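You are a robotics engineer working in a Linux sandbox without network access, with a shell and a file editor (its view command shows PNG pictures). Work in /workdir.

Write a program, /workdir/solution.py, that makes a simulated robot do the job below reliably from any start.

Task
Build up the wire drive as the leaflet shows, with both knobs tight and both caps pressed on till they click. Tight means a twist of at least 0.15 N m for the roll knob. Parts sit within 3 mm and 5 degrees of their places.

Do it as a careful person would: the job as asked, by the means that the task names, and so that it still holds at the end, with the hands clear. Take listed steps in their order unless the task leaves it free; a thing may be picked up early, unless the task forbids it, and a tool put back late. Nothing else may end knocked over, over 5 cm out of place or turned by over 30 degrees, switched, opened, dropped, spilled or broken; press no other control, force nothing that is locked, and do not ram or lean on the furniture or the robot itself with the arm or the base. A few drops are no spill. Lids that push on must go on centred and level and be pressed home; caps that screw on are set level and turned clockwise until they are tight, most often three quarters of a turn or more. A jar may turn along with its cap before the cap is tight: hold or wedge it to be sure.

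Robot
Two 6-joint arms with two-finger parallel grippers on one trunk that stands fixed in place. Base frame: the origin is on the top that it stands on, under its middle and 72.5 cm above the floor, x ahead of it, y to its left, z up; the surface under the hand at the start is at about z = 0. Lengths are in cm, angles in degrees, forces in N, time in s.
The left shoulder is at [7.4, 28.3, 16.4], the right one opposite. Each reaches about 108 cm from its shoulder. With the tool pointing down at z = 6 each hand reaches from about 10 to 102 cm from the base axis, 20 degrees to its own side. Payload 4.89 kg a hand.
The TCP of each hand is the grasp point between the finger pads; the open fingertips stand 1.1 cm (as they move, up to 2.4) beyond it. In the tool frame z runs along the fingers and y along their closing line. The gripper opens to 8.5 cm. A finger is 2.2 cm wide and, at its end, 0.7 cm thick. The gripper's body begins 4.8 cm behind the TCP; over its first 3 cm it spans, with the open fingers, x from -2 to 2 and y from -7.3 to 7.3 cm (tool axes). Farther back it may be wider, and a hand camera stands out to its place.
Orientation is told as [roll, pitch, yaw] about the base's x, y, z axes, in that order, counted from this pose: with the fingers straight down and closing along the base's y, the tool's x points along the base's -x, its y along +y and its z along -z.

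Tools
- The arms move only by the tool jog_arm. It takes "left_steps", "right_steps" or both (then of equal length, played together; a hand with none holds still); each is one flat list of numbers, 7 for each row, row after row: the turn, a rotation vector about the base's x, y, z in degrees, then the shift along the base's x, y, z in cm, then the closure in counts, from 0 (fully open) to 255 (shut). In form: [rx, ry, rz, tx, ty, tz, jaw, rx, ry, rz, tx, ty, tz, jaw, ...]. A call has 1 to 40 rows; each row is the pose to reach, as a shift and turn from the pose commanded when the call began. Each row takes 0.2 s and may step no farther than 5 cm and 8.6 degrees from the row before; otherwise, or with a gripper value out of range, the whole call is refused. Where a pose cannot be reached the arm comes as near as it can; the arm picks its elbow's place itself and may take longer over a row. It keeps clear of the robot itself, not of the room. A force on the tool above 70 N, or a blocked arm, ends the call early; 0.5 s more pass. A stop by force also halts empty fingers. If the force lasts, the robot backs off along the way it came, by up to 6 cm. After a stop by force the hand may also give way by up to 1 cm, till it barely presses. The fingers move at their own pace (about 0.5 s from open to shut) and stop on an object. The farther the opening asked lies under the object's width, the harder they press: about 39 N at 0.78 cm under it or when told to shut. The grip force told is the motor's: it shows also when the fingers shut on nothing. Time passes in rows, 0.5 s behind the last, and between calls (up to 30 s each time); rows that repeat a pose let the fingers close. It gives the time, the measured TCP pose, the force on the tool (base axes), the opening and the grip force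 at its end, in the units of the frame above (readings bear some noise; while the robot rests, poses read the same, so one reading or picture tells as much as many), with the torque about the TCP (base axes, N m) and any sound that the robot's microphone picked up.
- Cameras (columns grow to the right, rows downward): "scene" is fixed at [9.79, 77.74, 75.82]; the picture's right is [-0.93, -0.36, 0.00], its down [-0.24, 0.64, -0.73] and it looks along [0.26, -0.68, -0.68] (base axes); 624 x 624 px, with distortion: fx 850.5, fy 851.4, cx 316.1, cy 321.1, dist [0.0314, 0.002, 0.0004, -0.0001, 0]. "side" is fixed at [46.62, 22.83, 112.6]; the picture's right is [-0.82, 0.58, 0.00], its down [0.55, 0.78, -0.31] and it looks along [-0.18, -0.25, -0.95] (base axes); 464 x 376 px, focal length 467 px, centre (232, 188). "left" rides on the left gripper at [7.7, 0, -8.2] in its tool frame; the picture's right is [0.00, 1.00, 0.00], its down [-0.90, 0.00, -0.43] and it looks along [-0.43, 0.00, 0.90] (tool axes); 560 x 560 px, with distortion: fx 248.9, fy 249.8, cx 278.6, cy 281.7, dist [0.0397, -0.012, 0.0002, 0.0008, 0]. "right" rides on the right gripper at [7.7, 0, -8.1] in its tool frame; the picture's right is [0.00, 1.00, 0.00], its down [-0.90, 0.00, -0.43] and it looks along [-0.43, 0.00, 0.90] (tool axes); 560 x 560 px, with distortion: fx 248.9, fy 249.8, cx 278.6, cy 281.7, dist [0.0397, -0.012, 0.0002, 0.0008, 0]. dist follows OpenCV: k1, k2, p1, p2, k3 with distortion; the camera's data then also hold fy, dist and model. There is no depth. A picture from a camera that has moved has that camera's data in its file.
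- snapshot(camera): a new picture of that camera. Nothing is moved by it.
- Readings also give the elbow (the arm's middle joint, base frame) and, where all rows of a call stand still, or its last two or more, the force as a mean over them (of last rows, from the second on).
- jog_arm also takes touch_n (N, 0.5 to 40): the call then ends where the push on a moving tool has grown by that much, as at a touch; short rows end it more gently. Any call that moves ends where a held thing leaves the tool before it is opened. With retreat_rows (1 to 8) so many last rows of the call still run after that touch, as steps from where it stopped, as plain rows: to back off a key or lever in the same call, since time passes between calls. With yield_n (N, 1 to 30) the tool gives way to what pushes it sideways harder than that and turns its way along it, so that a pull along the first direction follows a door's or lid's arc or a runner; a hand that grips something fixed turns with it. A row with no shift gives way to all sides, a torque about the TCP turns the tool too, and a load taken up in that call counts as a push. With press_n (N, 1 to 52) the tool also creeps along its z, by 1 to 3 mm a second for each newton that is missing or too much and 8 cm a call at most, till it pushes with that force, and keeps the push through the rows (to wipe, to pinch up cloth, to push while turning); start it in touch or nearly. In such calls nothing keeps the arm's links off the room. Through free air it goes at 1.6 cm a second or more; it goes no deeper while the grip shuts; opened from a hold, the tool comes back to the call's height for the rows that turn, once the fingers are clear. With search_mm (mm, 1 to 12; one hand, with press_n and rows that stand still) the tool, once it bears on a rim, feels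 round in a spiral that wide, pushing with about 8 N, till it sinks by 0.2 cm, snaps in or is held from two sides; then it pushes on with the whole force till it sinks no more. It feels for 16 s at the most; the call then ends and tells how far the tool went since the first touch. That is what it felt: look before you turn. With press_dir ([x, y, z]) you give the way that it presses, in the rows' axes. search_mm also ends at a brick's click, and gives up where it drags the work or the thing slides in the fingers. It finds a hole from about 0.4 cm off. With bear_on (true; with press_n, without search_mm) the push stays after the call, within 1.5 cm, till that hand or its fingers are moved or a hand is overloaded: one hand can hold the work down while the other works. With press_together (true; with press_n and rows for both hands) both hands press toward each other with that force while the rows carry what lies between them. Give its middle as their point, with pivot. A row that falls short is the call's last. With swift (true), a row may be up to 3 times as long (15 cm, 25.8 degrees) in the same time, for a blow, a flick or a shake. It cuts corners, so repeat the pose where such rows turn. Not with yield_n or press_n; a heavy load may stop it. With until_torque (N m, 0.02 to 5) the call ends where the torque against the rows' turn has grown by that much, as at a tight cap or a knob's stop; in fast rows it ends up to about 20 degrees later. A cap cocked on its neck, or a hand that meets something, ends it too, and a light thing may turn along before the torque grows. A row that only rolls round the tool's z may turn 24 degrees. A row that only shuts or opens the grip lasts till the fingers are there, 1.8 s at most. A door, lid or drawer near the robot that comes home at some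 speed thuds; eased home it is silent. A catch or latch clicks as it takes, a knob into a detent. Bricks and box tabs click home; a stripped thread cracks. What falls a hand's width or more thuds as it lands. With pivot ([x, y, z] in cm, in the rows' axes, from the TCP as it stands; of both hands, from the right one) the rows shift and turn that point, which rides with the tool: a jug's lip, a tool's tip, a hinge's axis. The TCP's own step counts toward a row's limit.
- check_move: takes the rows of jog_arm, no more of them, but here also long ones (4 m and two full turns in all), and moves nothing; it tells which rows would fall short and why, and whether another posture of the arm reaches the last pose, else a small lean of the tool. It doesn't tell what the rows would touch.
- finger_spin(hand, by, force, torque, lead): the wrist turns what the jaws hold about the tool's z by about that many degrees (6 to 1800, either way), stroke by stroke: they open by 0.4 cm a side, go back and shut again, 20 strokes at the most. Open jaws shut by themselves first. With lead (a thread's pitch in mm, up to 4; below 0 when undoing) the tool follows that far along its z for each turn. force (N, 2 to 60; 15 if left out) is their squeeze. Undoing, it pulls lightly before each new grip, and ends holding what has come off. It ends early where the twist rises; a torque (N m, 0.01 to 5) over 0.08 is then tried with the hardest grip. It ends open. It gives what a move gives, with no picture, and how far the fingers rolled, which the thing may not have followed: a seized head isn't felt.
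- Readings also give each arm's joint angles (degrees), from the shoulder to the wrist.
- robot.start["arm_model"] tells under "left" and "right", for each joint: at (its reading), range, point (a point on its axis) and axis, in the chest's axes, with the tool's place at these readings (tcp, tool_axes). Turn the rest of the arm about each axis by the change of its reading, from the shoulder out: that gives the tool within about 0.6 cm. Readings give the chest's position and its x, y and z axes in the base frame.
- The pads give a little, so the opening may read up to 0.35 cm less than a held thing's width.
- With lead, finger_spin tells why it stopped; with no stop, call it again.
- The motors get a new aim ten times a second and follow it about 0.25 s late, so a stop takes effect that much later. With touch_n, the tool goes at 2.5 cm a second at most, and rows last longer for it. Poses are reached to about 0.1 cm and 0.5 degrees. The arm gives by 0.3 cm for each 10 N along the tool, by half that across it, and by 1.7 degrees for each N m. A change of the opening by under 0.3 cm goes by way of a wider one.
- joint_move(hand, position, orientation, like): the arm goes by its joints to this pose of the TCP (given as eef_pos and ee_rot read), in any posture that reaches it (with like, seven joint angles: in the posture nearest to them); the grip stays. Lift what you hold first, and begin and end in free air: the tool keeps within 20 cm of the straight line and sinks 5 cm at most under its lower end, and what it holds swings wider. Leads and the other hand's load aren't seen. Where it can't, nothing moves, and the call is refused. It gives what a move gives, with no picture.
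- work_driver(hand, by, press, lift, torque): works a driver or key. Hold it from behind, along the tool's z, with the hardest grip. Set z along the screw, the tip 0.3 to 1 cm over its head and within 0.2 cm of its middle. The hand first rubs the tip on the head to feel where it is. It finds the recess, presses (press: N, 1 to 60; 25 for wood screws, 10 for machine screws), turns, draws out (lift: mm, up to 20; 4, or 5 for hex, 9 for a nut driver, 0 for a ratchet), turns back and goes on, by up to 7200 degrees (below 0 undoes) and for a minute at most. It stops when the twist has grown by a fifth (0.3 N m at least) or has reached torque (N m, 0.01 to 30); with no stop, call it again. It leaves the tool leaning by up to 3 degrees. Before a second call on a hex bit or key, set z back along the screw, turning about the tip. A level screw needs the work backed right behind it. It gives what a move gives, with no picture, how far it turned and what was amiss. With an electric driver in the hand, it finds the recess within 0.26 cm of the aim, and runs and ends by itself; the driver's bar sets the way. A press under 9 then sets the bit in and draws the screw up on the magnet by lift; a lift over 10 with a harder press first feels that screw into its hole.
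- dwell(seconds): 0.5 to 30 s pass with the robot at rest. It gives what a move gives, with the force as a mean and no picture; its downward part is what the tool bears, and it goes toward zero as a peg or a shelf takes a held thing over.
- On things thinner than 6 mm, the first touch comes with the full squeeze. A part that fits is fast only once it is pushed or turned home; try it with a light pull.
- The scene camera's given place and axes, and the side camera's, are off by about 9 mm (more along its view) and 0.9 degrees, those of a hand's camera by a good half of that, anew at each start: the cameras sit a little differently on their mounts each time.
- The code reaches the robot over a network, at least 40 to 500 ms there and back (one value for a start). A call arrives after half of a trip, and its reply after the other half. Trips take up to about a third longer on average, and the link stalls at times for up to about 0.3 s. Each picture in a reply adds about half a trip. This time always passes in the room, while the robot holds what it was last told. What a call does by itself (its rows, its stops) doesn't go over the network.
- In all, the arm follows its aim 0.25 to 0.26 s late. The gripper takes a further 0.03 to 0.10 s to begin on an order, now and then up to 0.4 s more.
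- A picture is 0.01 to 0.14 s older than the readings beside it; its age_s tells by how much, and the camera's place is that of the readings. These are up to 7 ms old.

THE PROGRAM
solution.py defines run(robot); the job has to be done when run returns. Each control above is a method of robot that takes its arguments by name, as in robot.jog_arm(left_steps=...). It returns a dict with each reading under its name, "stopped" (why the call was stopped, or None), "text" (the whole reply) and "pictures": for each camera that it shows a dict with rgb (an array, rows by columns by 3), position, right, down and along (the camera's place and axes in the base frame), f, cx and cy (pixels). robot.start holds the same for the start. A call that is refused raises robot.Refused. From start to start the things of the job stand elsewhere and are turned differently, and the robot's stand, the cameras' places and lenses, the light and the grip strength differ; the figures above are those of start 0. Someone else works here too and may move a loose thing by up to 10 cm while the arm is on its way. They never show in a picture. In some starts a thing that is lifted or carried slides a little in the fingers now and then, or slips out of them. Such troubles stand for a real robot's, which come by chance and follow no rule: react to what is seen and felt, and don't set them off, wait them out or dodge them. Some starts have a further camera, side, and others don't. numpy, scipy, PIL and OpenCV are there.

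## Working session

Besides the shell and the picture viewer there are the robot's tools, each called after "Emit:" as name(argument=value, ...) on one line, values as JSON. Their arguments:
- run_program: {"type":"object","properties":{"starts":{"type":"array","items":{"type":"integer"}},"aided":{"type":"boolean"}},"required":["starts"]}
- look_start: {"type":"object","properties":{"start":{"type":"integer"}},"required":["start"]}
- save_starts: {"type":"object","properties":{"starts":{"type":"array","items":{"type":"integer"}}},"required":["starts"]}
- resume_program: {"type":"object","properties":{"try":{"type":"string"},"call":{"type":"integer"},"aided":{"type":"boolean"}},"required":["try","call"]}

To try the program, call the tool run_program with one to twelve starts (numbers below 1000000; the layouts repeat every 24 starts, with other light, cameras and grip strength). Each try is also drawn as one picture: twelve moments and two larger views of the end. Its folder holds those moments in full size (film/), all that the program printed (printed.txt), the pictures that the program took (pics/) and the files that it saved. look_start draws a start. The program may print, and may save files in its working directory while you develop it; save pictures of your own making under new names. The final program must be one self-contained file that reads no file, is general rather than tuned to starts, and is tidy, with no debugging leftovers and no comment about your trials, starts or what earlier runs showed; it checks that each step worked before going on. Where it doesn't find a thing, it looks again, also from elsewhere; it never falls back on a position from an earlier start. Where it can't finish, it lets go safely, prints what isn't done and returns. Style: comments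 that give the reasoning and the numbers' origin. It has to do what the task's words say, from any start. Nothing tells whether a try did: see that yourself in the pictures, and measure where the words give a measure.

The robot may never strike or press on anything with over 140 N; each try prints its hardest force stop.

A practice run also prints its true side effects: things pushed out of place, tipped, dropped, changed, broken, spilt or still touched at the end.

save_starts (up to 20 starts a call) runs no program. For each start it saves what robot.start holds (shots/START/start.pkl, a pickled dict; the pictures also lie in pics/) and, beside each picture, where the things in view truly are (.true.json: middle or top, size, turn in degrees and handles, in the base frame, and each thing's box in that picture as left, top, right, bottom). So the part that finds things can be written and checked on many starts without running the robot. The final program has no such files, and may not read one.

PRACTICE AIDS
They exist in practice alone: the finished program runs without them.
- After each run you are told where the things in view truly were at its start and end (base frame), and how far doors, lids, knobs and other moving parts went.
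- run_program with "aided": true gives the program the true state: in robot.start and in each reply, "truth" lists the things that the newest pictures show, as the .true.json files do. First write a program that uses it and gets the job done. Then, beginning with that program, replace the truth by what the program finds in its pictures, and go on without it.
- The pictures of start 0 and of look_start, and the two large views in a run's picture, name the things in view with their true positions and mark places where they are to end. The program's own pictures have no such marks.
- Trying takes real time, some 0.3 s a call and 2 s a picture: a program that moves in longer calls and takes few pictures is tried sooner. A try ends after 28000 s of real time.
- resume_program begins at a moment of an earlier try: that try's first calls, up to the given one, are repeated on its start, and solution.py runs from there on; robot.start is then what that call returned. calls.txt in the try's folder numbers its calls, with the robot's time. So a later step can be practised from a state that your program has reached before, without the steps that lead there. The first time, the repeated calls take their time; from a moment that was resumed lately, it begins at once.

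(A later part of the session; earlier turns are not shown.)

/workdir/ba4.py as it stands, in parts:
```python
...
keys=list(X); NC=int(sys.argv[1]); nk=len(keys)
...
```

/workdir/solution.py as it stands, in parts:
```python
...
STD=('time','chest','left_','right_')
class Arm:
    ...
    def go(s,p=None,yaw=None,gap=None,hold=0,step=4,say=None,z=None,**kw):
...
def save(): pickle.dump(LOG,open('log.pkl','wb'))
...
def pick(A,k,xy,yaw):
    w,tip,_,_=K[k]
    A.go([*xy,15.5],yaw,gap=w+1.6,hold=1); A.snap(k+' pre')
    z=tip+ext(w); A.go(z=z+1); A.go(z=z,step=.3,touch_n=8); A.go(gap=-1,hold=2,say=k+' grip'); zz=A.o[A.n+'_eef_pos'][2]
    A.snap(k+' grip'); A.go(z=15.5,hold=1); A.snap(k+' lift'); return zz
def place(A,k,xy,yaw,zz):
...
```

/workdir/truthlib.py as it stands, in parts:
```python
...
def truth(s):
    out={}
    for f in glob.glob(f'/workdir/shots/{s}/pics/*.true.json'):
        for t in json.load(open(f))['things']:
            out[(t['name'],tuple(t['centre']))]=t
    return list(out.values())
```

View /workdir/v/a.png

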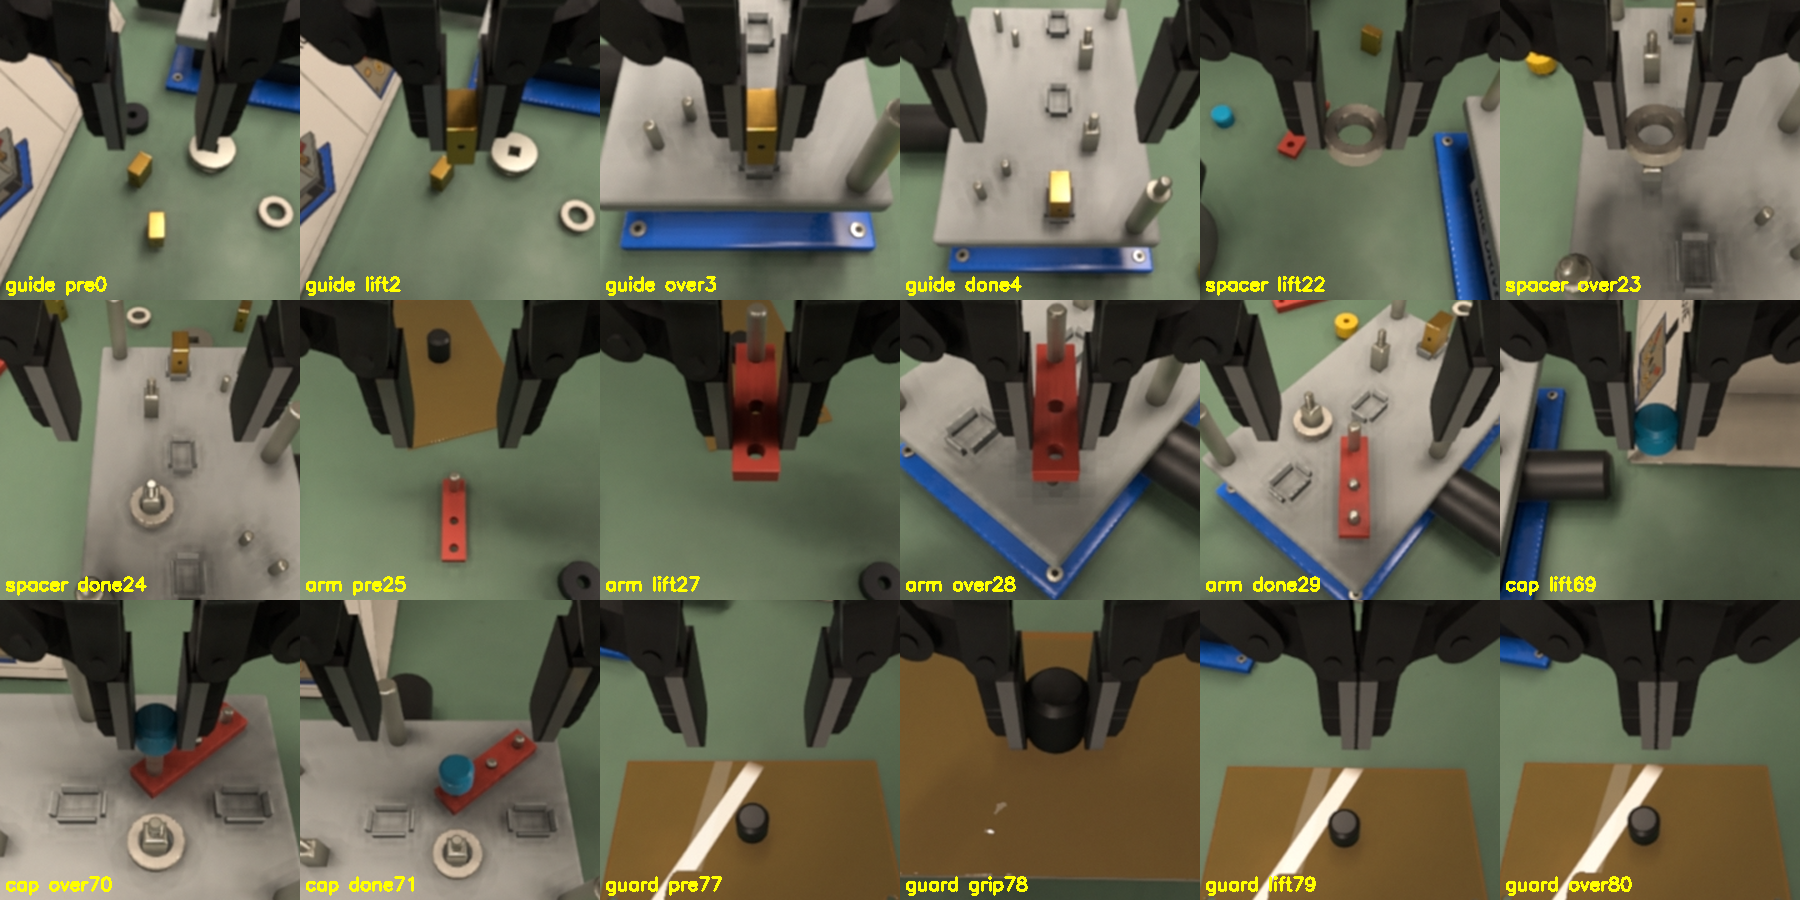

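```bash
cd /workdir && ls && cat devlib.txt && cat proto.txt
```

```text
ba1.pkl
ba1.py
ba2.py
ba3.py
ba4.pkl
ba4.py
devlib.txt
grid.py
montage.py
ov.py
pics
proto.txt
runs
shots
solution.py
start0
truthlib.py
v
vis0.py
vis1.py
import numpy as np, pickle
from scipy.spatial.transform import Rotation as Rot
R0=np.diag([-1.,1,-1])
def rot(rpy): return Rot.from_euler('xyz',rpy,degrees=True).as_matrix()@R0
LOG=[]
class Arm:
    def __init__(s,robot,name):
        s.r=robot; s.n=name; s.p=np.array(robot.start[name+'_eef_pos']); s.R=rot(robot.start[name+'_ee_rot']); s.jaw=0; s.o=robot.start
    def go(s,p,R=None,jaw=None,hold=1,step=3,**kw):
        if jaw is not None: s.jaw=jaw
        if R is None: R=s.R
        d=np.array(p)-s.p; rv=Rot.from_matrix(R@s.R.T).as_rotvec(degrees=True)
        n=int(max(1,np.ceil(np.linalg.norm(d)/step),np.ceil(np.linalg.norm(rv)/7)))
        rows=[]
        for i in range(1,n+1): rows+=list(rv*i/n)+list(d*i/n)+[s.jaw]
        rows+=rows[-7:]*hold
        o=s.r.jog_arm(**{s.n+'_steps':[float(x) for x in rows]},**kw)
        s.p=np.array(p,float); s.R=R
        s.show(o)
        if o['stopped']: s.p=np.array(o[s.n+'_eef_pos'])
        return o
    def show(s,o):
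        s.o=o
        print(s.n,np.round(s.p,2),o[s.n+'_eef_pos'],o[s.n+'_ee_rot'],'F',o[s.n+'_force'],'gap',o[s.n+'_finger_gap'],o[s.n+'_finger_force'],o['stopped'], o['time'])
    def snap(s,tag=''):
        o=s.r.snapshot(camera=s.n)
        LOG.append(dict(tag=tag,hand=s.n,pic=o['pictures'][s.n],truth=o.get('truth'),read={k:v for k,v in s.o.items() if k not in('pictures','truth')}))
        return o
CAM=np.array([7.7,0,-8.2]); AL=np.array([-.43,0,.9])
def campose(target,dist,R):
    c=np.array(target)-dist*(R@AL); return c-R@CAM,R
def Rz(a): return Rot.from_euler('z',a,degrees=True).as_matrix()
def save(): pickle.dump(LOG,open('log.pkl','wb'))
import numpy as np, pickle, re
from scipy.spatial.transform import Rotation as Rot
R0=np.diag([-1.,1,-1]); LOG=[]
STD=('time','chest','left_','right_')
class Arm:
    def __init__(s,robot,name):
        s.r=robot; s.n=name; s.p=np.array(robot.start[name+'_eef_pos']); s.yaw=robot.start[name+'_ee_rot'][2]; s.jaw=0; s.o=robot.start
    def go(s,p=None,yaw=None,gap=None,hold=0,step=4,say=None,z=None,**kw):
        if gap is not None: s.jaw=float(np.clip((8.52-gap)/.0336,0,255))
        if yaw is None: yaw=s.yaw
        p=s.p.copy() if p is None else np.array(p,float)
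        if z is not None: p[2]=z
        d=p-s.p; a=yaw-s.yaw
        n=int(max(1,np.ceil(np.linalg.norm(d)/step),np.ceil(abs(a)/8)))
        rows=[]
        for i in range(1,n+1): rows+=[0,0,a*i/n]+list(d*i/n)+[s.jaw]
        rows+=rows[-7:]*hold
        o=s.r.jog_arm(**{s.n+'_steps':[float(x) for x in rows]},**kw)
        s.p=p; s.yaw=yaw; s.o=o
        m=np.array(o[s.n+'_eef_pos'])
        if o['stopped'] or 'press_n' in kw: s.p[2]=m[2]
        if 'search_mm' in kw: s.p=m
        if np.linalg.norm(m-s.p)>.5: say='FAR'
        if say: s.show(o,say)
        return o
    def show(s,o,say):
        s.o=o; n=s.n
        ex=[l for l in o['text'].split('\n') if not l.startswith(STD) and 'joints allow' not in l]
        print(say,np.round(s.p,2),o[n+'_eef_pos'],o[n+'_ee_rot'],'F',o[n+'_force'],o[n+'_wrist_torque'],'gap',o[n+'_finger_gap'],o[n+'_finger_force'],o['time'],[e[:260].replace('the force on the tool changed by as much as was asked; the commanded pose now lies on the row\'s line, as far along as the tool got','touch') for e in ex])
    def snap(s,tag=''):
        o=s.r.snapshot(camera=s.n)
        LOG.append(dict(tag=tag,hand=s.n,pic=o['pictures'][s.n],truth=o.get('truth'),read={k:v for k,v in s.o.items() if k not in('pictures','truth')}))
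def save(): pickle.dump(LOG,open('log.pkl','wb'))
def ext(g): return np.interp(g,[0,1.8,2.5,3.5,4.5,5.8,7.2,8.5],[2.42,2.41,2.38,2.3,2.18,1.93,1.55,1.08])
O=np.array([30.76,-.01,0])
# width, tip above the part's foot, seat z, first contact above seat
K=dict(guide=(1.2,.9,6,.5),guide2=(2,.9,6,.5),spacer=(2.6,.15,6,3),arm=(1.8,.15,6,1.6),drive=(4,.25,6.8,2.2),press=(3,.25,6.8,2.2),knob=(2.4,.55,8,1),cap=(1.8,.4,8,1),guard=(2.4,.9,10.6,1))
def pick(A,k,xy,yaw):
    w,tip,_,_=K[k]
    A.go([*xy,15.5],yaw,gap=w+1.6,hold=1); A.snap(k+' pre')
    z=tip+ext(w); A.go(z=z+1); A.go(z=z,step=.3,touch_n=8); A.go(gap=-1,hold=2,say=k+' grip'); zz=A.o[A.n+'_eef_pos'][2]
    A.snap(k+' grip'); A.go(z=15.5,hold=1); A.snap(k+' lift'); return zz
def place(A,k,xy,yaw,zz):
    w,tip,seat,first=K[k]
    A.go([*(O[:2]+xy),15.5],yaw); A.go(z=seat+zz+first+.5,hold=1); A.snap(k+' over')
    print(k,'seat tcp z',seat+zz)
    A.go(z=seat+zz-.3,step=.15,touch_n=10,say=' down')
    if A.p[2]>seat+zz+.15 and k not in('knob','cap'):
        A.go(press_n=12,search_mm=4,hold=2,say=' search')
    if k=='knob':
        A.go(hold=2,say=' knob'); A.snap('knob on'); 
        for i in range(3):
            o=A.r.finger_spin(hand=A.n,by=1080,force=20,torque=.25,lead=1.0); A.show(o,' spin')
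            if 'twist' in o['text'] : break
        A.p=np.array(o[A.n+'_eef_pos']); A.yaw=o[A.n+'_ee_rot'][2]
    if k=='cap':
        for f in (10,20,30,40): A.go(press_n=f,hold=5,say=' press%d'%f)
    A.go(gap=w+.5,hold=1,say=' open'); A.go(z=15.5,hold=1); A.go(gap=6,hold=1); A.snap(k+' done')
```

```bash
cd /workdir && cat vis0.py vis1.py truthlib.py montage.py
```

```text
import numpy as np, cv2
from scipy.spatial.transform import Rotation as Rot
from scipy.optimize import least_squares
class View:
    def __init__(s,pic,cal=None):
        s.pic=pic; s.rgb=pic['rgb']; s.im=pic['rgb'].astype(np.float32)
        R=np.array([pic['right'],pic['down'],pic['along']],float).T
        u,_,vt=np.linalg.svd(R); s.Rn=u@vt; s.pn=np.array(pic['position'],float)
        s.dist=np.array(pic['dist'],float); s.setcal(np.zeros(6) if cal is None else cal)
    def setcal(s,c):
        c=np.r_[c,np.zeros(11-len(c))]
        s.R=s.Rn@Rot.from_rotvec(c[3:6]).as_matrix(); s.p=s.pn+s.Rn@c[:3]
        s.fx=s.pic['f']*(1+c[6]); s.fy=s.pic['fy']*(1+c[6]+c[10]); s.cx=s.pic['cx']-.5+c[7]; s.cy=s.pic['cy']-.5+c[8]
        s.k=s.dist+np.array([c[9],0,0,0,0])
    def proj(s,P):
        Q=(np.asarray(P,float)-s.p)@s.R; z=np.maximum(Q[...,2],.1); x=Q[...,0]/z; y=Q[...,1]/z
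        k1,k2,p1,p2,_=s.k; r=np.minimum(x*x+y*y,3); g=1+k1*r+k2*r*r
        return np.stack([s.fx*(x*g+2*p1*x*y+p2*(r+2*x*x))+s.cx,s.fy*(y*g+p1*(r+2*y*y)+2*p2*x*y)+s.cy],-1)
    def ray(s,uv):
        K=np.array([[s.fx,0,s.cx],[0,s.fy,s.cy],[0,0,1]])
        q=cv2.undistortPoints(np.asarray(uv,float).reshape(-1,1,2),K,s.k).reshape(-1,2)
        return np.c_[q,np.ones(len(q))]@s.R.T
    def onz(s,uv,z):
        d=s.ray(uv); return s.p+d*((z-s.p[2])/d[:,2])[:,None]
def tri(obs):
    A=np.zeros((3,3));b=np.zeros(3)
    for v,uv in obs:
        d=v.ray(uv)[0]; d/=np.linalg.norm(d); M=np.eye(3)-np.outer(d,d); A+=M; b+=M@v.p
    return np.linalg.solve(A,b)
def measure(v,P,T,w,minG=4):
    u=v.proj(P); t=v.proj(P+.01*T)-u; t/=np.linalg.norm(t,axis=1)[:,None]; n=np.c_[-t[:,1],t[:,0]]
    o=np.arange(-w-1,w+1.01,.25)
    pr=0
    for a in (-1,0,1):
        q=(u+a*t)[:,None]+o[None,:,None]*n[:,None]
        pr=pr+cv2.remap(v.im,q[...,0].astype(np.float32),q[...,1].astype(np.float32),cv2.INTER_CUBIC)/3
    g=np.linalg.norm(pr[:,4:]-pr[:,:-4],axis=2); o=o[2:-2]
    i=np.argmax(g*np.exp(-.5*(o/w)**2),1); ok=(i>1)&(i<len(o)-2); i=np.clip(i,2,len(o)-3); r=np.arange(len(u))
    a,b,c=g[r,i-2],g[r,i],g[r,i+2]; d=o[i]+.5*np.clip(.5*(a-c)/np.minimum(a-2*b+c,-1e-6),-1,1)
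    ok&=(b>minG)&(u.min(1)>w+3)&(u.max(1)<556-w)
    return u+d[:,None]*n,n,ok
def chain(model,q):
    """joint points and axes in the base frame"""
    R=np.eye(3); t=np.zeros(3); P=[];A=[]
    for i in range(7):
        if i==2: continue
        p=R@np.array(model['point'][i])+t; a=R@np.array(model['axis'][i]); a/=np.linalg.norm(a)
        P.append(p+[0,0,16.4]);A.append(a)
        Q=Rot.from_rotvec(a*np.radians(q[i]-model['at'][i])).as_matrix()
        R=Q@R; t=Q@(t-p)+p
    return np.array(P),np.array(A),R@np.array(model['tcp'])+t+[0,0,16.4],R@np.array(model['tool_axes']).T
import numpy as np, cv2, pickle
from scipy.spatial.transform import Rotation as Rot
from vis0 import View as V0, measure, tri
R0=np.diag([-1.,1,-1])
MR=np.array([[0,-.902,-.4316],[1,0,0],[0,-.4316,.902]]); u,_,vt=np.linalg.svd(MR); MR=u@vt
MP=np.array([7.7,0,-8.2])
def mkview(l,cal=None):
    v=V0(l['pic']); h=l['hand']; r=l['read']
    v.Rt=Rot.from_euler('xyz',r[h+'_ee_rot'],degrees=True).as_matrix()@R0; v.tcp=np.array(r[h+'_eef_pos'])
    v.Rn=v.Rt@MR; v.pn=v.tcp+v.Rt@MP; v.hand=h; v.gap=r[h+'_finger_gap']; v.setcal(np.zeros(6) if cal is None else cal); return v
def Rz(a): c,s=np.cos(a),np.sin(a); return np.array([[c,-s,0],[s,c,0],[0,0,1]])
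UP=np.array([0,0,1.])
def prim(p,eye):
    """-> P,T,visible,kind. round: (x,y,r,z0,z1,fillet)  box:(x,y,hx,hy,z0,z1,fillet)"""
    k=p[0]; out=[]
    if k in('cyl','ring','side'):
        _,x,y,r,z0,z1,f=p; c=np.array([x,y,0.]); n=p[-1] if False else 32
        e=eye-c; d=np.hypot(*e[:2]); a0=np.arctan2(e[1],e[0]); a=a0+np.arange(n)*2*np.pi/n
        N=np.c_[np.cos(a),np.sin(a),0*a]; T=np.c_[-N[:,1],N[:,0],0*a]
        front=(N@e)>r
        if k=='ring': return c+r*N+UP*z1,T,np.ones(n,bool)
        for z,s,vis in((z1,1,~front|(k=='cyl')),(z0,-1,front&(k=='cyl'))):
            P=c+(r-f)*N+UP*(z-s*f); w=np.cross(T,eye-P); w/=np.linalg.norm(w,axis=1)[:,None]
            sil=(~front if s>0 else front); w*=np.sign((w*(N+UP*s)).sum(1))[:,None]
            out.append((P+f*np.where(sil[:,None],w,(N+UP*s)*.707),T,vis&(sil|(f<.01))&(k=='cyl')))
        b=np.arccos(min(r/d,1)); z=z0+(z1-z0)*np.linspace(.2,.75,8)
        for s in(1,-1):
            out.append((c+r*np.array([np.cos(a0+s*b),np.sin(a0+s*b),0])+z[:,None]*UP,np.tile(UP,(8,1)),np.full(8,(d-r)/(eye[2]-z1)*(z1-z0)>.3)))
    else:
        _,x,y,hx,hy,z0,z1,f=p; c=np.array([x,y,0.]); h=np.array([hx,hy,0]); Ns=np.array([[1,0,0],[0,1,0],[-1,0,0],[0,-1,0.]])
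        fr=[(eye-c-N*h)@N>0 for N in Ns]
        for i,N in enumerate(Ns):
            T=Ns[(i+1)%4]; L=abs(T@h); n=(8 if L<1.5 else 16 if L<4.5 else 36); t=np.linspace(-1,1,n)[:,None]*(L-.2); M=c+N*h+t*T
            if k=='sq': out.append((M+UP*z1,np.tile(T,(n,1)),np.ones(n,bool))); continue
            for z,s,vis in((z1,1,not fr[i]),(z0,-1,fr[i])):
                P=M-f*N+UP*(z-s*f); w=np.cross(T,eye-P); w/=np.linalg.norm(w,axis=1)[:,None]; w*=np.sign(w@(N+UP*s))[:,None]
                out.append((P+f*w,np.tile(T,(n,1)),np.full(n,vis)))
            z=z0+(z1-z0)*np.linspace(.25,.75,6); P=c+(N+T)*(h-f); w=np.cross(UP,eye-P); w/=np.linalg.norm(w); w*=np.sign(w@(N+T))
            out.append((P+f*w+z[:,None]*UP,np.tile(UP,(6,1)),np.full(6,fr[i]!=fr[(i+1)%4] and np.hypot(*(eye-P)[:2])/(eye[2]-z1)*(z1-z0)>.5)))
    return tuple(np.concatenate(a) for a in zip(*out))
def hidden(P,eye,solids,skip=-1,m=.0):
    t=np.r_[np.linspace(.15,1.5,10),np.linspace(1.8,9,19)]; d=eye-P; d/=np.linalg.norm(d,axis=1)[:,None]; Q=P[:,None]+t[None,:,None]*d[:,None]; H=np.zeros(len(P),bool)
    for i,p in enumerate(solids):
        if i==skip or p[0] in('ring','sq'): continue
        if p[0] in('cyl','side'): ins=(np.hypot(Q[...,0]-p[1],Q[...,1]-p[2])<p[3]+m)&(Q[...,2]>p[4])&(Q[...,2]<p[5])
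        else: ins=(abs(Q[...,0]-p[1])<p[3]+m)&(abs(Q[...,1]-p[2])<p[4]+m)&(Q[...,2]>p[5])&(Q[...,2]<p[6])
        H|=ins.any(1)
    return H
def edges(shape,eye,vis=True):
    o=[prim(p,eye) for p in shape]
    P=np.concatenate([a[0] for a in o]); T=np.concatenate([a[1] for a in o])
    if not vis: return P
    return P,T,np.concatenate([a[2]&~hidden(a[0],eye,shape,i,.15) for i,a in enumerate(o)]),np.concatenate([[i]*len(a[0]) for i,a in enumerate(o)])
import json,glob,numpy as np
def truth(s):
    out={}
    for f in glob.glob(f'/workdir/shots/{s}/pics/*.true.json'):
        for t in json.load(open(f))['things']:
            out[(t['name'],tuple(t['centre']))]=t
    return list(out.values())
import sys, cv2, numpy as np
def montage(ims, cols, size=None):
    if size: ims=[cv2.resize(i,size,interpolation=cv2.INTER_AREA) for i in ims]
    h=max(i.shape[0] for i in ims); w=max(i.shape[1] for i in ims)
    rows=(len(ims)+cols-1)//cols
    M=np.zeros((rows*h,cols*w,3),np.uint8)
    for k,i in enumerate(ims):
        M[(k//cols)*h:(k//cols)*h+i.shape[0],(k%cols)*w:(k%cols)*w+i.shape[1]]=i
    return M
```

```bash
cd /workdir && cat ba4.py && python -c "
import pickle
d=pickle.load(open('shots/0/start.pkl','rb'))
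print(d.keys()); print(d['arm_model']); print(d['text'][:3000])
"
```

```text
from vis1 import *
import sys
from truthlib import truth
from montage import *
np.set_printoptions(suppress=True,linewidth=200,precision=3)
L=[l for r in('004','005') for l in pickle.load(open(f'runs/{r}_start0/log.pkl','rb')) if l['tag'] in('plate','part','guard')]
V=[mkview(l) for l in L]
mask={k:cv2.dilate((np.percentile([v.im.max(2) for v in V if v.hand==k],85,axis=0)<60).astype(np.uint8),np.ones((21,21))) for k in ('left','right')}
X=dict(a=6.65,b=10.45,zt=5.9,zb=4.85,f=.06,Ba=7.7,Bb=11.1,Bz=.7,Bx=0.,px=-5.45,py=9.4,pr=.55,pz=10.85,bx=4.75,sx=-2.85,sy=3.7,sh=.45,sz=8.1,ax=2.3,ay=5.75,ar=.24,cx=3.6,cy=7.4,
  sp_r=1.3,sp_h=.7,dr_r=2.,dr_h=.5,pr_r=1.5,pr_h=.4,kn_r=1.2,kn_h=.3,cp_r=.9,g_a=1.,g_b=.6,a_a=3.4,a_b=.9,a_z=.8,a_h1=2.5,a_h2=.4,a_hr=.35,a_ax=-2.6,a_ar=.35,G_a=10.3,G_b=6.,G_z=.3,G_x=9.4,G_y=-5.1,G_hr=.4,G_kx=0.,G_ky=0.,G_kr=1.)
def shape(n,X):
    g=X.get
    if n=='plate':
        S=[('box',0,0,g('a'),g('b'),g('zb'),g('zt'),g('f')),('box',g('Bx'),0,g('Ba'),g('Bb'),0,g('Bz'),.05),('side',g('bx'),0,g('pr'),g('zt'),g('pz'),0)]
        for s in(1,-1): S+=[('side',g('px'),s*g('py'),g('pr'),g('zt'),g('pz'),0),('box',g('sx'),s*g('sy'),g('sh'),g('sh'),g('zt'),g('sz'),.03),('side',g('ax'),s*g('ay'),g('ar'),g('zt'),7.3,0),('side',g('cx'),s*g('cy'),g('ar'),g('zt'),7.9,0)]
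        return S
    if n=='roll spacer': return [('cyl',0,0,g('sp_r'),0,.8,.03),('ring',0,0,g('sp_h'),0,.8,0)]
    if n=='drive roll': return [('cyl',0,0,g('dr_r'),0,1.2,.03),('sq',0,0,g('dr_h'),g('dr_h'),0,1.2,0)]
    if n=='pressure roll': return [('cyl',0,0,g('pr_r'),0,1.2,.03),('ring',0,0,g('pr_h'),0,1.2,0)]
    if n=='roll knob': return [('cyl',0,0,g('kn_r'),0,1.6,.03),('ring',0,0,g('kn_h'),0,1.6,0)]
    if n=='axle cap': return [('cyl',0,0,g('cp_r'),0,1.4,.2)]
    if n=='wire guide': return [('box',0,0,g('g_a'),g('g_b'),0,2.4,.05)]
    if n=='pressure arm': return [('box',0,0,g('a_a'),g('a_b'),0,g('a_z'),.03),('ring',g('a_h1'),0,g('a_hr'),0,g('a_z'),0),('ring',g('a_h2'),0,g('a_hr'),0,g('a_z'),0),('cyl',g('a_ax'),0,g('a_ar'),g('a_z'),3.,.1)]
    if n=='drive guard': return [('box',0,0,g('G_a'),g('G_b'),0,g('G_z'),.02),('cyl',g('G_kx'),g('G_ky'),g('G_kr'),g('G_z'),2.8,.15)]+[('ring',s*g('G_x'),g('G_y'),g('G_hr'),0,g('G_z'),0) for s in(1,-1)]
TH=truth(0); names=['plate']+[t['name'] for t in TH]
poses=np.array([[30.85,0,0]]+[[*t['centre'][:2],np.radians(t['yaw'])] for t in TH]); P0=poses.copy()
cal={'right':np.r_[.2,-.2,.1,0,0,0,np.zeros(5)],'left':np.r_[.3,-.2,.1,0,0,0,np.zeros(5)]}
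import os
if os.path.exists('ba4.pkl'): X0,poses,cal=pickle.load(open('ba4.pkl','rb')); X.update(X0)
keys=list(X); NC=int(sys.argv[1]); nk=len(keys)
def uv(v,j,X,pose,sel):
    R=Rz(pose[2]); t=np.r_[pose[:2],0]; return v.proj(edges(shape(names[j],X),R.T@(v.p-t),False)[sel]@R.T+t)
dep={n:[k for k in keys if shape(n,X)!=shape(n,{**X,k:X[k]+1})] for n in set(names)}
for w in eval(sys.argv[2]):
    A=[];B=[];info=[]
    for vi,v in enumerate(V):
        c=cal[v.hand]; v.setcal(c); co=nk+3*len(names)+(11 if v.hand=='left' else 0)
        for j,n in enumerate(names):
            R=Rz(poses[j,2]); t=np.r_[poses[j,:2],0]
            if np.linalg.norm(v.p-t)>(42 if j==0 or 'guard' in n else 32) or (t-v.p)@v.R[:,2]<5: continue
            P,T,ok,idx=edges(shape(n,X),R.T@(v.p-t)); P=P@R.T+t; T=T@R.T
            if j: R1=Rz(poses[0,2]); t1=np.r_[poses[0,:2],0]; ok&=~hidden((P-t1)@R1,R1.T@(v.p-t1),shape('plate',X),m=.4)
            q,nn,o2=measure(v,P,T,w); ok&=o2; u=np.clip(np.nan_to_num(q).astype(int),0,559); ok&=mask[v.hand][u[:,1],u[:,0]]==0
            if ok.sum()<12: continue
            q,nn=q[ok],nn[ok]; f=lambda X=X,p=poses[j]:((uv(v,j,X,p,ok)-q)*nn).sum(1)
            r=f(); J=np.zeros((len(r),nk+3*len(names)+22))
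            for k in dep[n]: J[:,keys.index(k)]=(f(X={**X,k:X[k]+1e-4})-r)/1e-4
            for k in range(3): J[:,nk+3*j+k]=(f(p=poses[j]+np.eye(3)[k]*1e-4)-r)/1e-4
            for k in range(NC): v.setcal(c+np.eye(11)[k]*1e-5); J[:,co+k]=(((v.proj(P[ok])-q)*nn).sum(1)-r)/1e-5
            v.setcal(c); A.append(J);B.append(r); info.append((vi,j,q,idx[ok]))
    Bs=B; A=np.vstack(A);B=np.concatenate(B); x=np.zeros(A.shape[1]); lam=np.r_[np.full(nk,20.),np.tile([1,1,100],len(names)),np.full(22,1e-3)]
    for it in range(6):
        W=1/(1+((B+A@x)/(w/7))**2); x=-np.linalg.solve((A.T*W)@A+np.diag(lam),(A.T*W)@B)
    X={k:X[k]+x[i] for i,k in enumerate(keys)}; poses+=x[nk:nk+3*len(names)].reshape(-1,3); cal['right']+=x[-22:-11]; cal['left']+=x[-11:]
    print(w,len(B),np.median(abs(B+A@x)))
print({k:round(float(v),3) for k,v in X.items()}); print(cal); d=poses-P0; print(poses[0]); 
for n,e in zip(names,d): print(n,e[:2],np.degrees(e[2]).round(1),end='; ')
print(d[1:,:2].mean(0),d[1:,:2].std(0))
pickle.dump((X,poses,cal),open('ba4.pkl','wb'))
ims=[]
for vi in (0,4,14,36):
    im=cv2.resize(V[vi].rgb[:400,:,::-1],None,fx=1.7,fy=1.7,interpolation=cv2.INTER_CUBIC)
    for (k,j,q,idx),r in zip(info,Bs):
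        if k==vi:
            for p,e in zip(q,r): cv2.circle(im,tuple(((p+.5)*1.7).astype(int)),1,(0,255,0) if abs(e)<.5 else (0,0,255),-1)
    ims.append(im)
cv2.imwrite('v/a.png',montage(ims,2))
dict_keys(['stopped', 'text', 'time', 'left_eef_pos', 'left_ee_rot', 'left_force', 'left_wrist_torque', 'left_finger_gap', 'left_finger_force', 'left_joint angles', 'left_elbow', 'right_eef_pos', 'right_ee_rot', 'right_force', 'right_wrist_torque', 'right_finger_gap', 'right_finger_force', 'right_joint angles', 'right_elbow', 'chest position', 'chest axes', 'pictures', 'arm_model'])
{'left': {'at': [-5.9, -14.05, 0.0, 95.66, 81.63, 90.01, -5.91], 'range': [[-170.0, 170.0], [-95.0, 112.0], [0.0, 0.0], [2.0, 164.0], [-66.0, 273.0], [-170.0, 170.0], [-175.0, 175.0]], 'point': [[6.0, 42.0, 0.0], [7.42, 28.27, 0.0], [7.42, 28.27, 0.0], [-4.19, 40.24, 41.23], [34.38, 44.23, 46.96], [35.69, 31.6, 46.96], [45.64, 32.63, 36.96]], 'axis': [[0.0, 0.0, -1.0], [-0.1028, 0.9947, 0.0], [0.0, 0.0, 0.0], [-0.1028, 0.9947, 0.0], [0.1028, -0.9947, 0.0], [0.9947, 0.1028, 0.0005], [-0.0005, -0.0001, 1.0]], 'slides': [False, False, False, False, False, False, False], 'tcp': [45.64, 32.63, 22.76], 'tool_axes': [[-1.0, 0.0002, -0.0005], [0.0002, 1.0, 0.0001], [0.0005, 0.0001, -1.0]]}, 'right': {'at': [22.35, -0.18, 0.0, 85.97, 85.83, 90.0, 22.35], 'range': [[-170.0, 170.0], [-95.0, 112.0], [0.0, 0.0], [2.0, 164.0], [-66.0, 273.0], [-170.0, 170.0], [-175.0, 175.0]], 'point': [[6.0, -42.0, 0.0], [0.75, -29.24, 0.0], [0.75, -29.24, 0.0], [5.61, -41.4, 42.5], [41.76, -26.54, 45.39], [36.93, -14.79, 45.39], [46.19, -10.98, 35.39]], 'axis': [[0.0, 0.0, 1.0], [-0.3803, 0.9249, 0.0], [0.0, 0.0, 0.0], [-0.3803, 0.9249, 0.0], [0.3803, -0.9249, 0.0], [-0.9249, -0.3803, -0.0008], [0.0008, 0.0002, -1.0]], 'slides':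 [False, False, False, False, False, False, False], 'tcp': [46.2, -10.98, 21.19], 'tool_axes': [[-1.0, 0.0, -0.0008], [0.0, 1.0, 0.0002], [0.0008, 0.0002, -1.0]]}}
time: 0.0
left_eef_pos: [45.65, 32.63, 39.15]
left_ee_rot: [0.0, 0.0, 0.0]
left_force: [-0.6, 0.2, 0.6]
left_wrist_torque: [0.02, -0.01, -0.01]
left_finger_gap: 8.52
left_finger_force: 0.1
left_joint angles: [-5.9, -14.1, 0.0, 95.7, 81.6, 90.0, -5.9]
left_elbow: [-4.03, 39.97, 57.7]
right_eef_pos: [46.2, -10.97, 37.58]
right_ee_rot: [0.0, 0.0, 0.0]
right_force: [0.0, 0.0, -0.6]
right_wrist_torque: [0.0, -0.03, 0.03]
right_finger_gap: 8.52
right_finger_force: 0.1
right_joint angles: [22.4, -0.2, 0.0, 86.0, 85.8, 90.0, 22.4]
right_elbow: [5.66, -41.31, 58.89]
chest position: [0.01, 0.01, 16.39]
chest axes: [[1.0, 0.0, 0.0], [0.0, 1.0, 0.0], [0.0, 0.0, 1.0]]
```

View /workdir/start0/pics/000_scene.png

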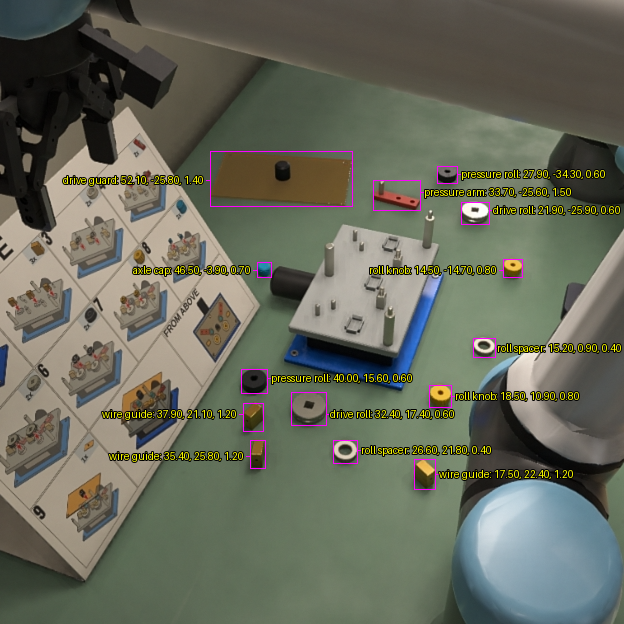

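View /workdir/start0/pics/000_right.png

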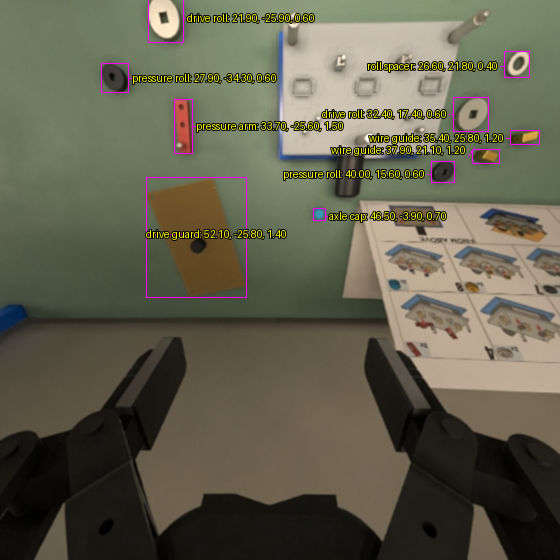

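```bash
cd /workdir && tail -n 32 solution.py && python -c "
from truthlib import truth
for t in truth(0): print(t['name'],t['centre'],t.get('yaw'),t.get('size'))
import collections
c=collections.Counter(t['name'] for s in range(24) for t in truth(s)); print(c)
print(truth(0)[0])
"; grep -n -i "out of reach\|body" runs/007_start0/printed.txt | cut -c1-420 | head -5
```

```text
            if 'twist' in o['text'] : break
        A.p=np.array(o[A.n+'_eef_pos']); A.yaw=o[A.n+'_ee_rot'][2]
    if k=='cap':
        for f in (10,20,30,40): A.go(press_n=f,hold=5,say=' press%d'%f)
    A.go(gap=w+.5,hold=1,say=' open'); A.go(z=15.5,hold=1); A.go(gap=6,hold=1); A.snap(k+' done')
def run(robot):
    L=Arm(robot,'left'); R=Arm(robot,'right')
    L.go([35,32,35]); R.go([35,-32,30])
    def job(A,k,xy,y0,to,y1):
        B=R if A is L else L
        if abs(B.p[1])<30: B.go([35,32*(1 if B is L else -1),30],0)
        zz=pick(A,k,xy,y0); place(A,k,np.array(to),y1,zz); save()
    d=np.array([np.cos(np.radians(50)),np.sin(np.radians(50))]); g=np.array([3.99,7.53])-1.1*d
    def on(c,y): return np.array(c)+1.4*np.array([np.cos(np.radians(y)),np.sin(np.radians(y))])
    job(L,'guide',[35.36,25.79],-76.5,[-.8,8],-90)
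    job(L,'guide',[17.5,22.46],-33,[-.8,0],-90)
    job(L,'guide2',[37.87,21.07],-18.5,[-.8,-8],0)
    job(L,'spacer',[26.58,21.82],-45,[-2.8,3.7],-90)
    job(R,'spacer',[15.23,.84],90,[-2.8,-3.7],90)
    job(R,'arm',on([33.7,-25.63],175),-5,g*[1,-1],130)
    job(L,'arm',on([11.04,11.81],-115.5),-115.5,g,50)
    job(L,'drive',[32.41,17.36],1.2,[-2.8,3.7],0)
    job(R,'drive',[21.86,-25.86],5.7,[-2.8,-3.7],0)
    job(R,'press',[27.91,-34.27],0,[.78,-3.7],-15)
    job(L,'press',[40.03,15.55],0,[.78,3.7],15)
    job(L,'knob',[18.46,10.93],0,[-2.8,3.7],0)
    job(R,'knob',[14.46,-14.73],30,[-2.8,-3.7],0)
    job(R,'cap',[46.46,-3.93],90,[.78,-3.7],0)
    L.go([15,12,20],-120)
    job(L,'cap',[3.44,12.64],-120,[.78,3.7],0)
    job(R,'guard',[52.08,-25.75],12.3+90,[-.16,0],0)
    R.go([35,-32,30],0)
wire guide [35.4, 25.8, 1.2] -77.0 [2.0, 1.2, 2.4]
wire guide [17.5, 22.4, 1.2] -33.0 [2.0, 1.2, 2.4]
wire guide [37.9, 21.1, 1.2] 71.0 [2.0, 1.2, 2.4]
roll spacer [26.6, 21.8, 0.4] -59.0 [2.6, 2.6, 0.8]
drive roll [32.4, 17.4, 0.6] 1.0 [4.0, 4.0, 1.2]
pressure arm [11.0, 11.8, 1.5] -116.0 [6.8, 1.8, 3.0]
pressure roll [40.0, 15.6, 0.6] 32.0 [3.0, 3.0, 1.2]
roll spacer [15.2, 0.9, 0.4] 17.0 [2.6, 2.6, 0.8]
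drive roll [21.9, -25.9, 0.6] -174.0 [4.0, 4.0, 1.2]
pressure arm [33.7, -25.6, 1.5] 175.0 [6.8, 1.8, 3.0]
pressure roll [27.9, -34.3, 0.6] 45.0 [3.0, 3.0, 1.2]
drive guard [52.1, -25.8, 1.4] 12.0 [20.6, 12.0, 2.8]
roll knob [18.5, 10.9, 0.8] 13.0 [2.4, 2.4, 1.6]
axle cap [3.4, 12.6, 0.7] -160.0 [1.8, 1.8, 1.4]
roll knob [14.5, -14.7, 0.8] 111.0 [2.4, 2.4, 1.6]
axle cap [46.5, -3.9, 0.7] 105.0 [1.8, 1.8, 1.4]
Counter({'wire guide': 72, 'roll spacer': 48, 'pressure arm': 48, 'pressure roll': 48, 'roll knob': 48, 'axle cap': 48, 'drive roll': 47, 'drive guard': 24, 'wire drive leaflet': 1})
{'name': 'wire guide', 'centre': [35.4, 25.8, 1.2], 'size': [2.0, 1.2, 2.4], 'yaw': -77.0, 'tilt': 0, 'foot_top_z': [0.0, 2.4], 'box': [226, 139, 242, 151]}
5:FAR [17.5  22.46  4.31] [17.69, 22.51, 7.23] [0.1, 0.0, -32.8] F [0.8, -0.5, -0.1] [-0.01, 0.01, -0.03] gap 2.81 0.1 29.1 ["left hand out of reach, approached as far as the arm can: row 3 (row 3: the arm would meet the robot's body; short by 2.8 cm and 0.0 degrees)"]
6:FAR [17.5  22.46  3.31] [17.67, 22.48, 7.1] [0.1, 0.0, -32.8] F [0.0, -0.4, 0.3] [0.0, 0.02, 0.0] gap 2.81 0.0 30.2 ["left hand out of reach, approached as far as the arm can: row 2 (row 2: the arm would meet the robot's body; short by 0.4 cm and 0.0 degrees)"]
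77:FAR [ 21.86 -25.86   3.49] [21.91, -25.86, 8.13] [-0.1, 0.1, 5.5] F [-0.1, 0.6, -0.8] [0.03, 0.0, 0.04] gap 5.65 0.1 202.0 ["right hand out of reach, approached as far as the arm can: row 3 (row 3: the arm would meet the robot's body; short by 1.6 cm and 0.0 degrees)"]
78:FAR [ 21.86 -25.86   2.49] [21.91, -25.85, 7.97] [-0.1, 0.0, 5.5] F [-0.4, -0.2, 0.1] [0.0, 0.0, 0.0] gap 5.65 0.0 203.2 ["right hand out of reach, approached as far as the arm can: row 2 (row 2: the arm would meet the robot's body; short by 0.5 cm and 0.0 degrees)"]
```

```bash
cd /workdir && cat proto.txt > solution.py && cat >> solution.py <<'EOF'

def run(robot):
    L=Arm(robot,'left'); R=Arm(robot,'right')
    L.go([35,32,35]); R.go([35,-32,30])
    def chk(A,pts,yaw=0):
        rows=[]
        for p in pts: rows+=[0,0,yaw]+list(map(float,np.array(p)-A.p))+[0]
        o=robot.check_move(**{A.n+'_steps':rows}); print('CHK',pts,{k:v for k,v in o.items() if not k.startswith(STD) and k!='truth'})
    chk(R,[[30,0,20],[30,0,5]])
    chk(R,[[20,0,20],[0,0,20]])
    chk(R,[[20,0,20],[7,0,20],[7,0,3]])
    chk(R,[[21.9,-25.9,20],[21.9,-25.9,2.5],[30,0,20]])
    chk(R,[[35,32,30]])
    chk(R,[[30,0,20]],-150)
    def job(A,k,xy,y0,to,y1):
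        B=R if A is L else L
        if abs(B.p[1])<30: B.go([35,32*(1 if B is L else -1),30],0)
        zz=pick(A,k,xy,y0); place(A,k,np.array(to),y1,zz); save()
    d=np.array([np.cos(np.radians(50)),np.sin(np.radians(50))]); g=np.array([3.99,7.53])-1.1*d
    def on(c,y): return np.array(c)+1.4*np.array([np.cos(np.radians(y)),np.sin(np.radians(y))])
    job(L,'spacer',[26.58,21.82],-45,[-2.8,3.7],-90)
    job(L,'arm',on([11.04,11.81],-115.5),-115.5,g,50)
    job(L,'drive',[32.41,17.36],1.2,[-2.8,3.7],0)
    job(L,'press',[40.03,15.55],0,[.78,3.7],15)
    job(L,'knob',[18.46,10.93],0,[-2.8,3.7],0)
    job(R,'guard',[52.08,-25.75],12.3+90,[-.16,0],0)
    R.go([35,-32,30],0)
EOF
```

```text
(no output)
```

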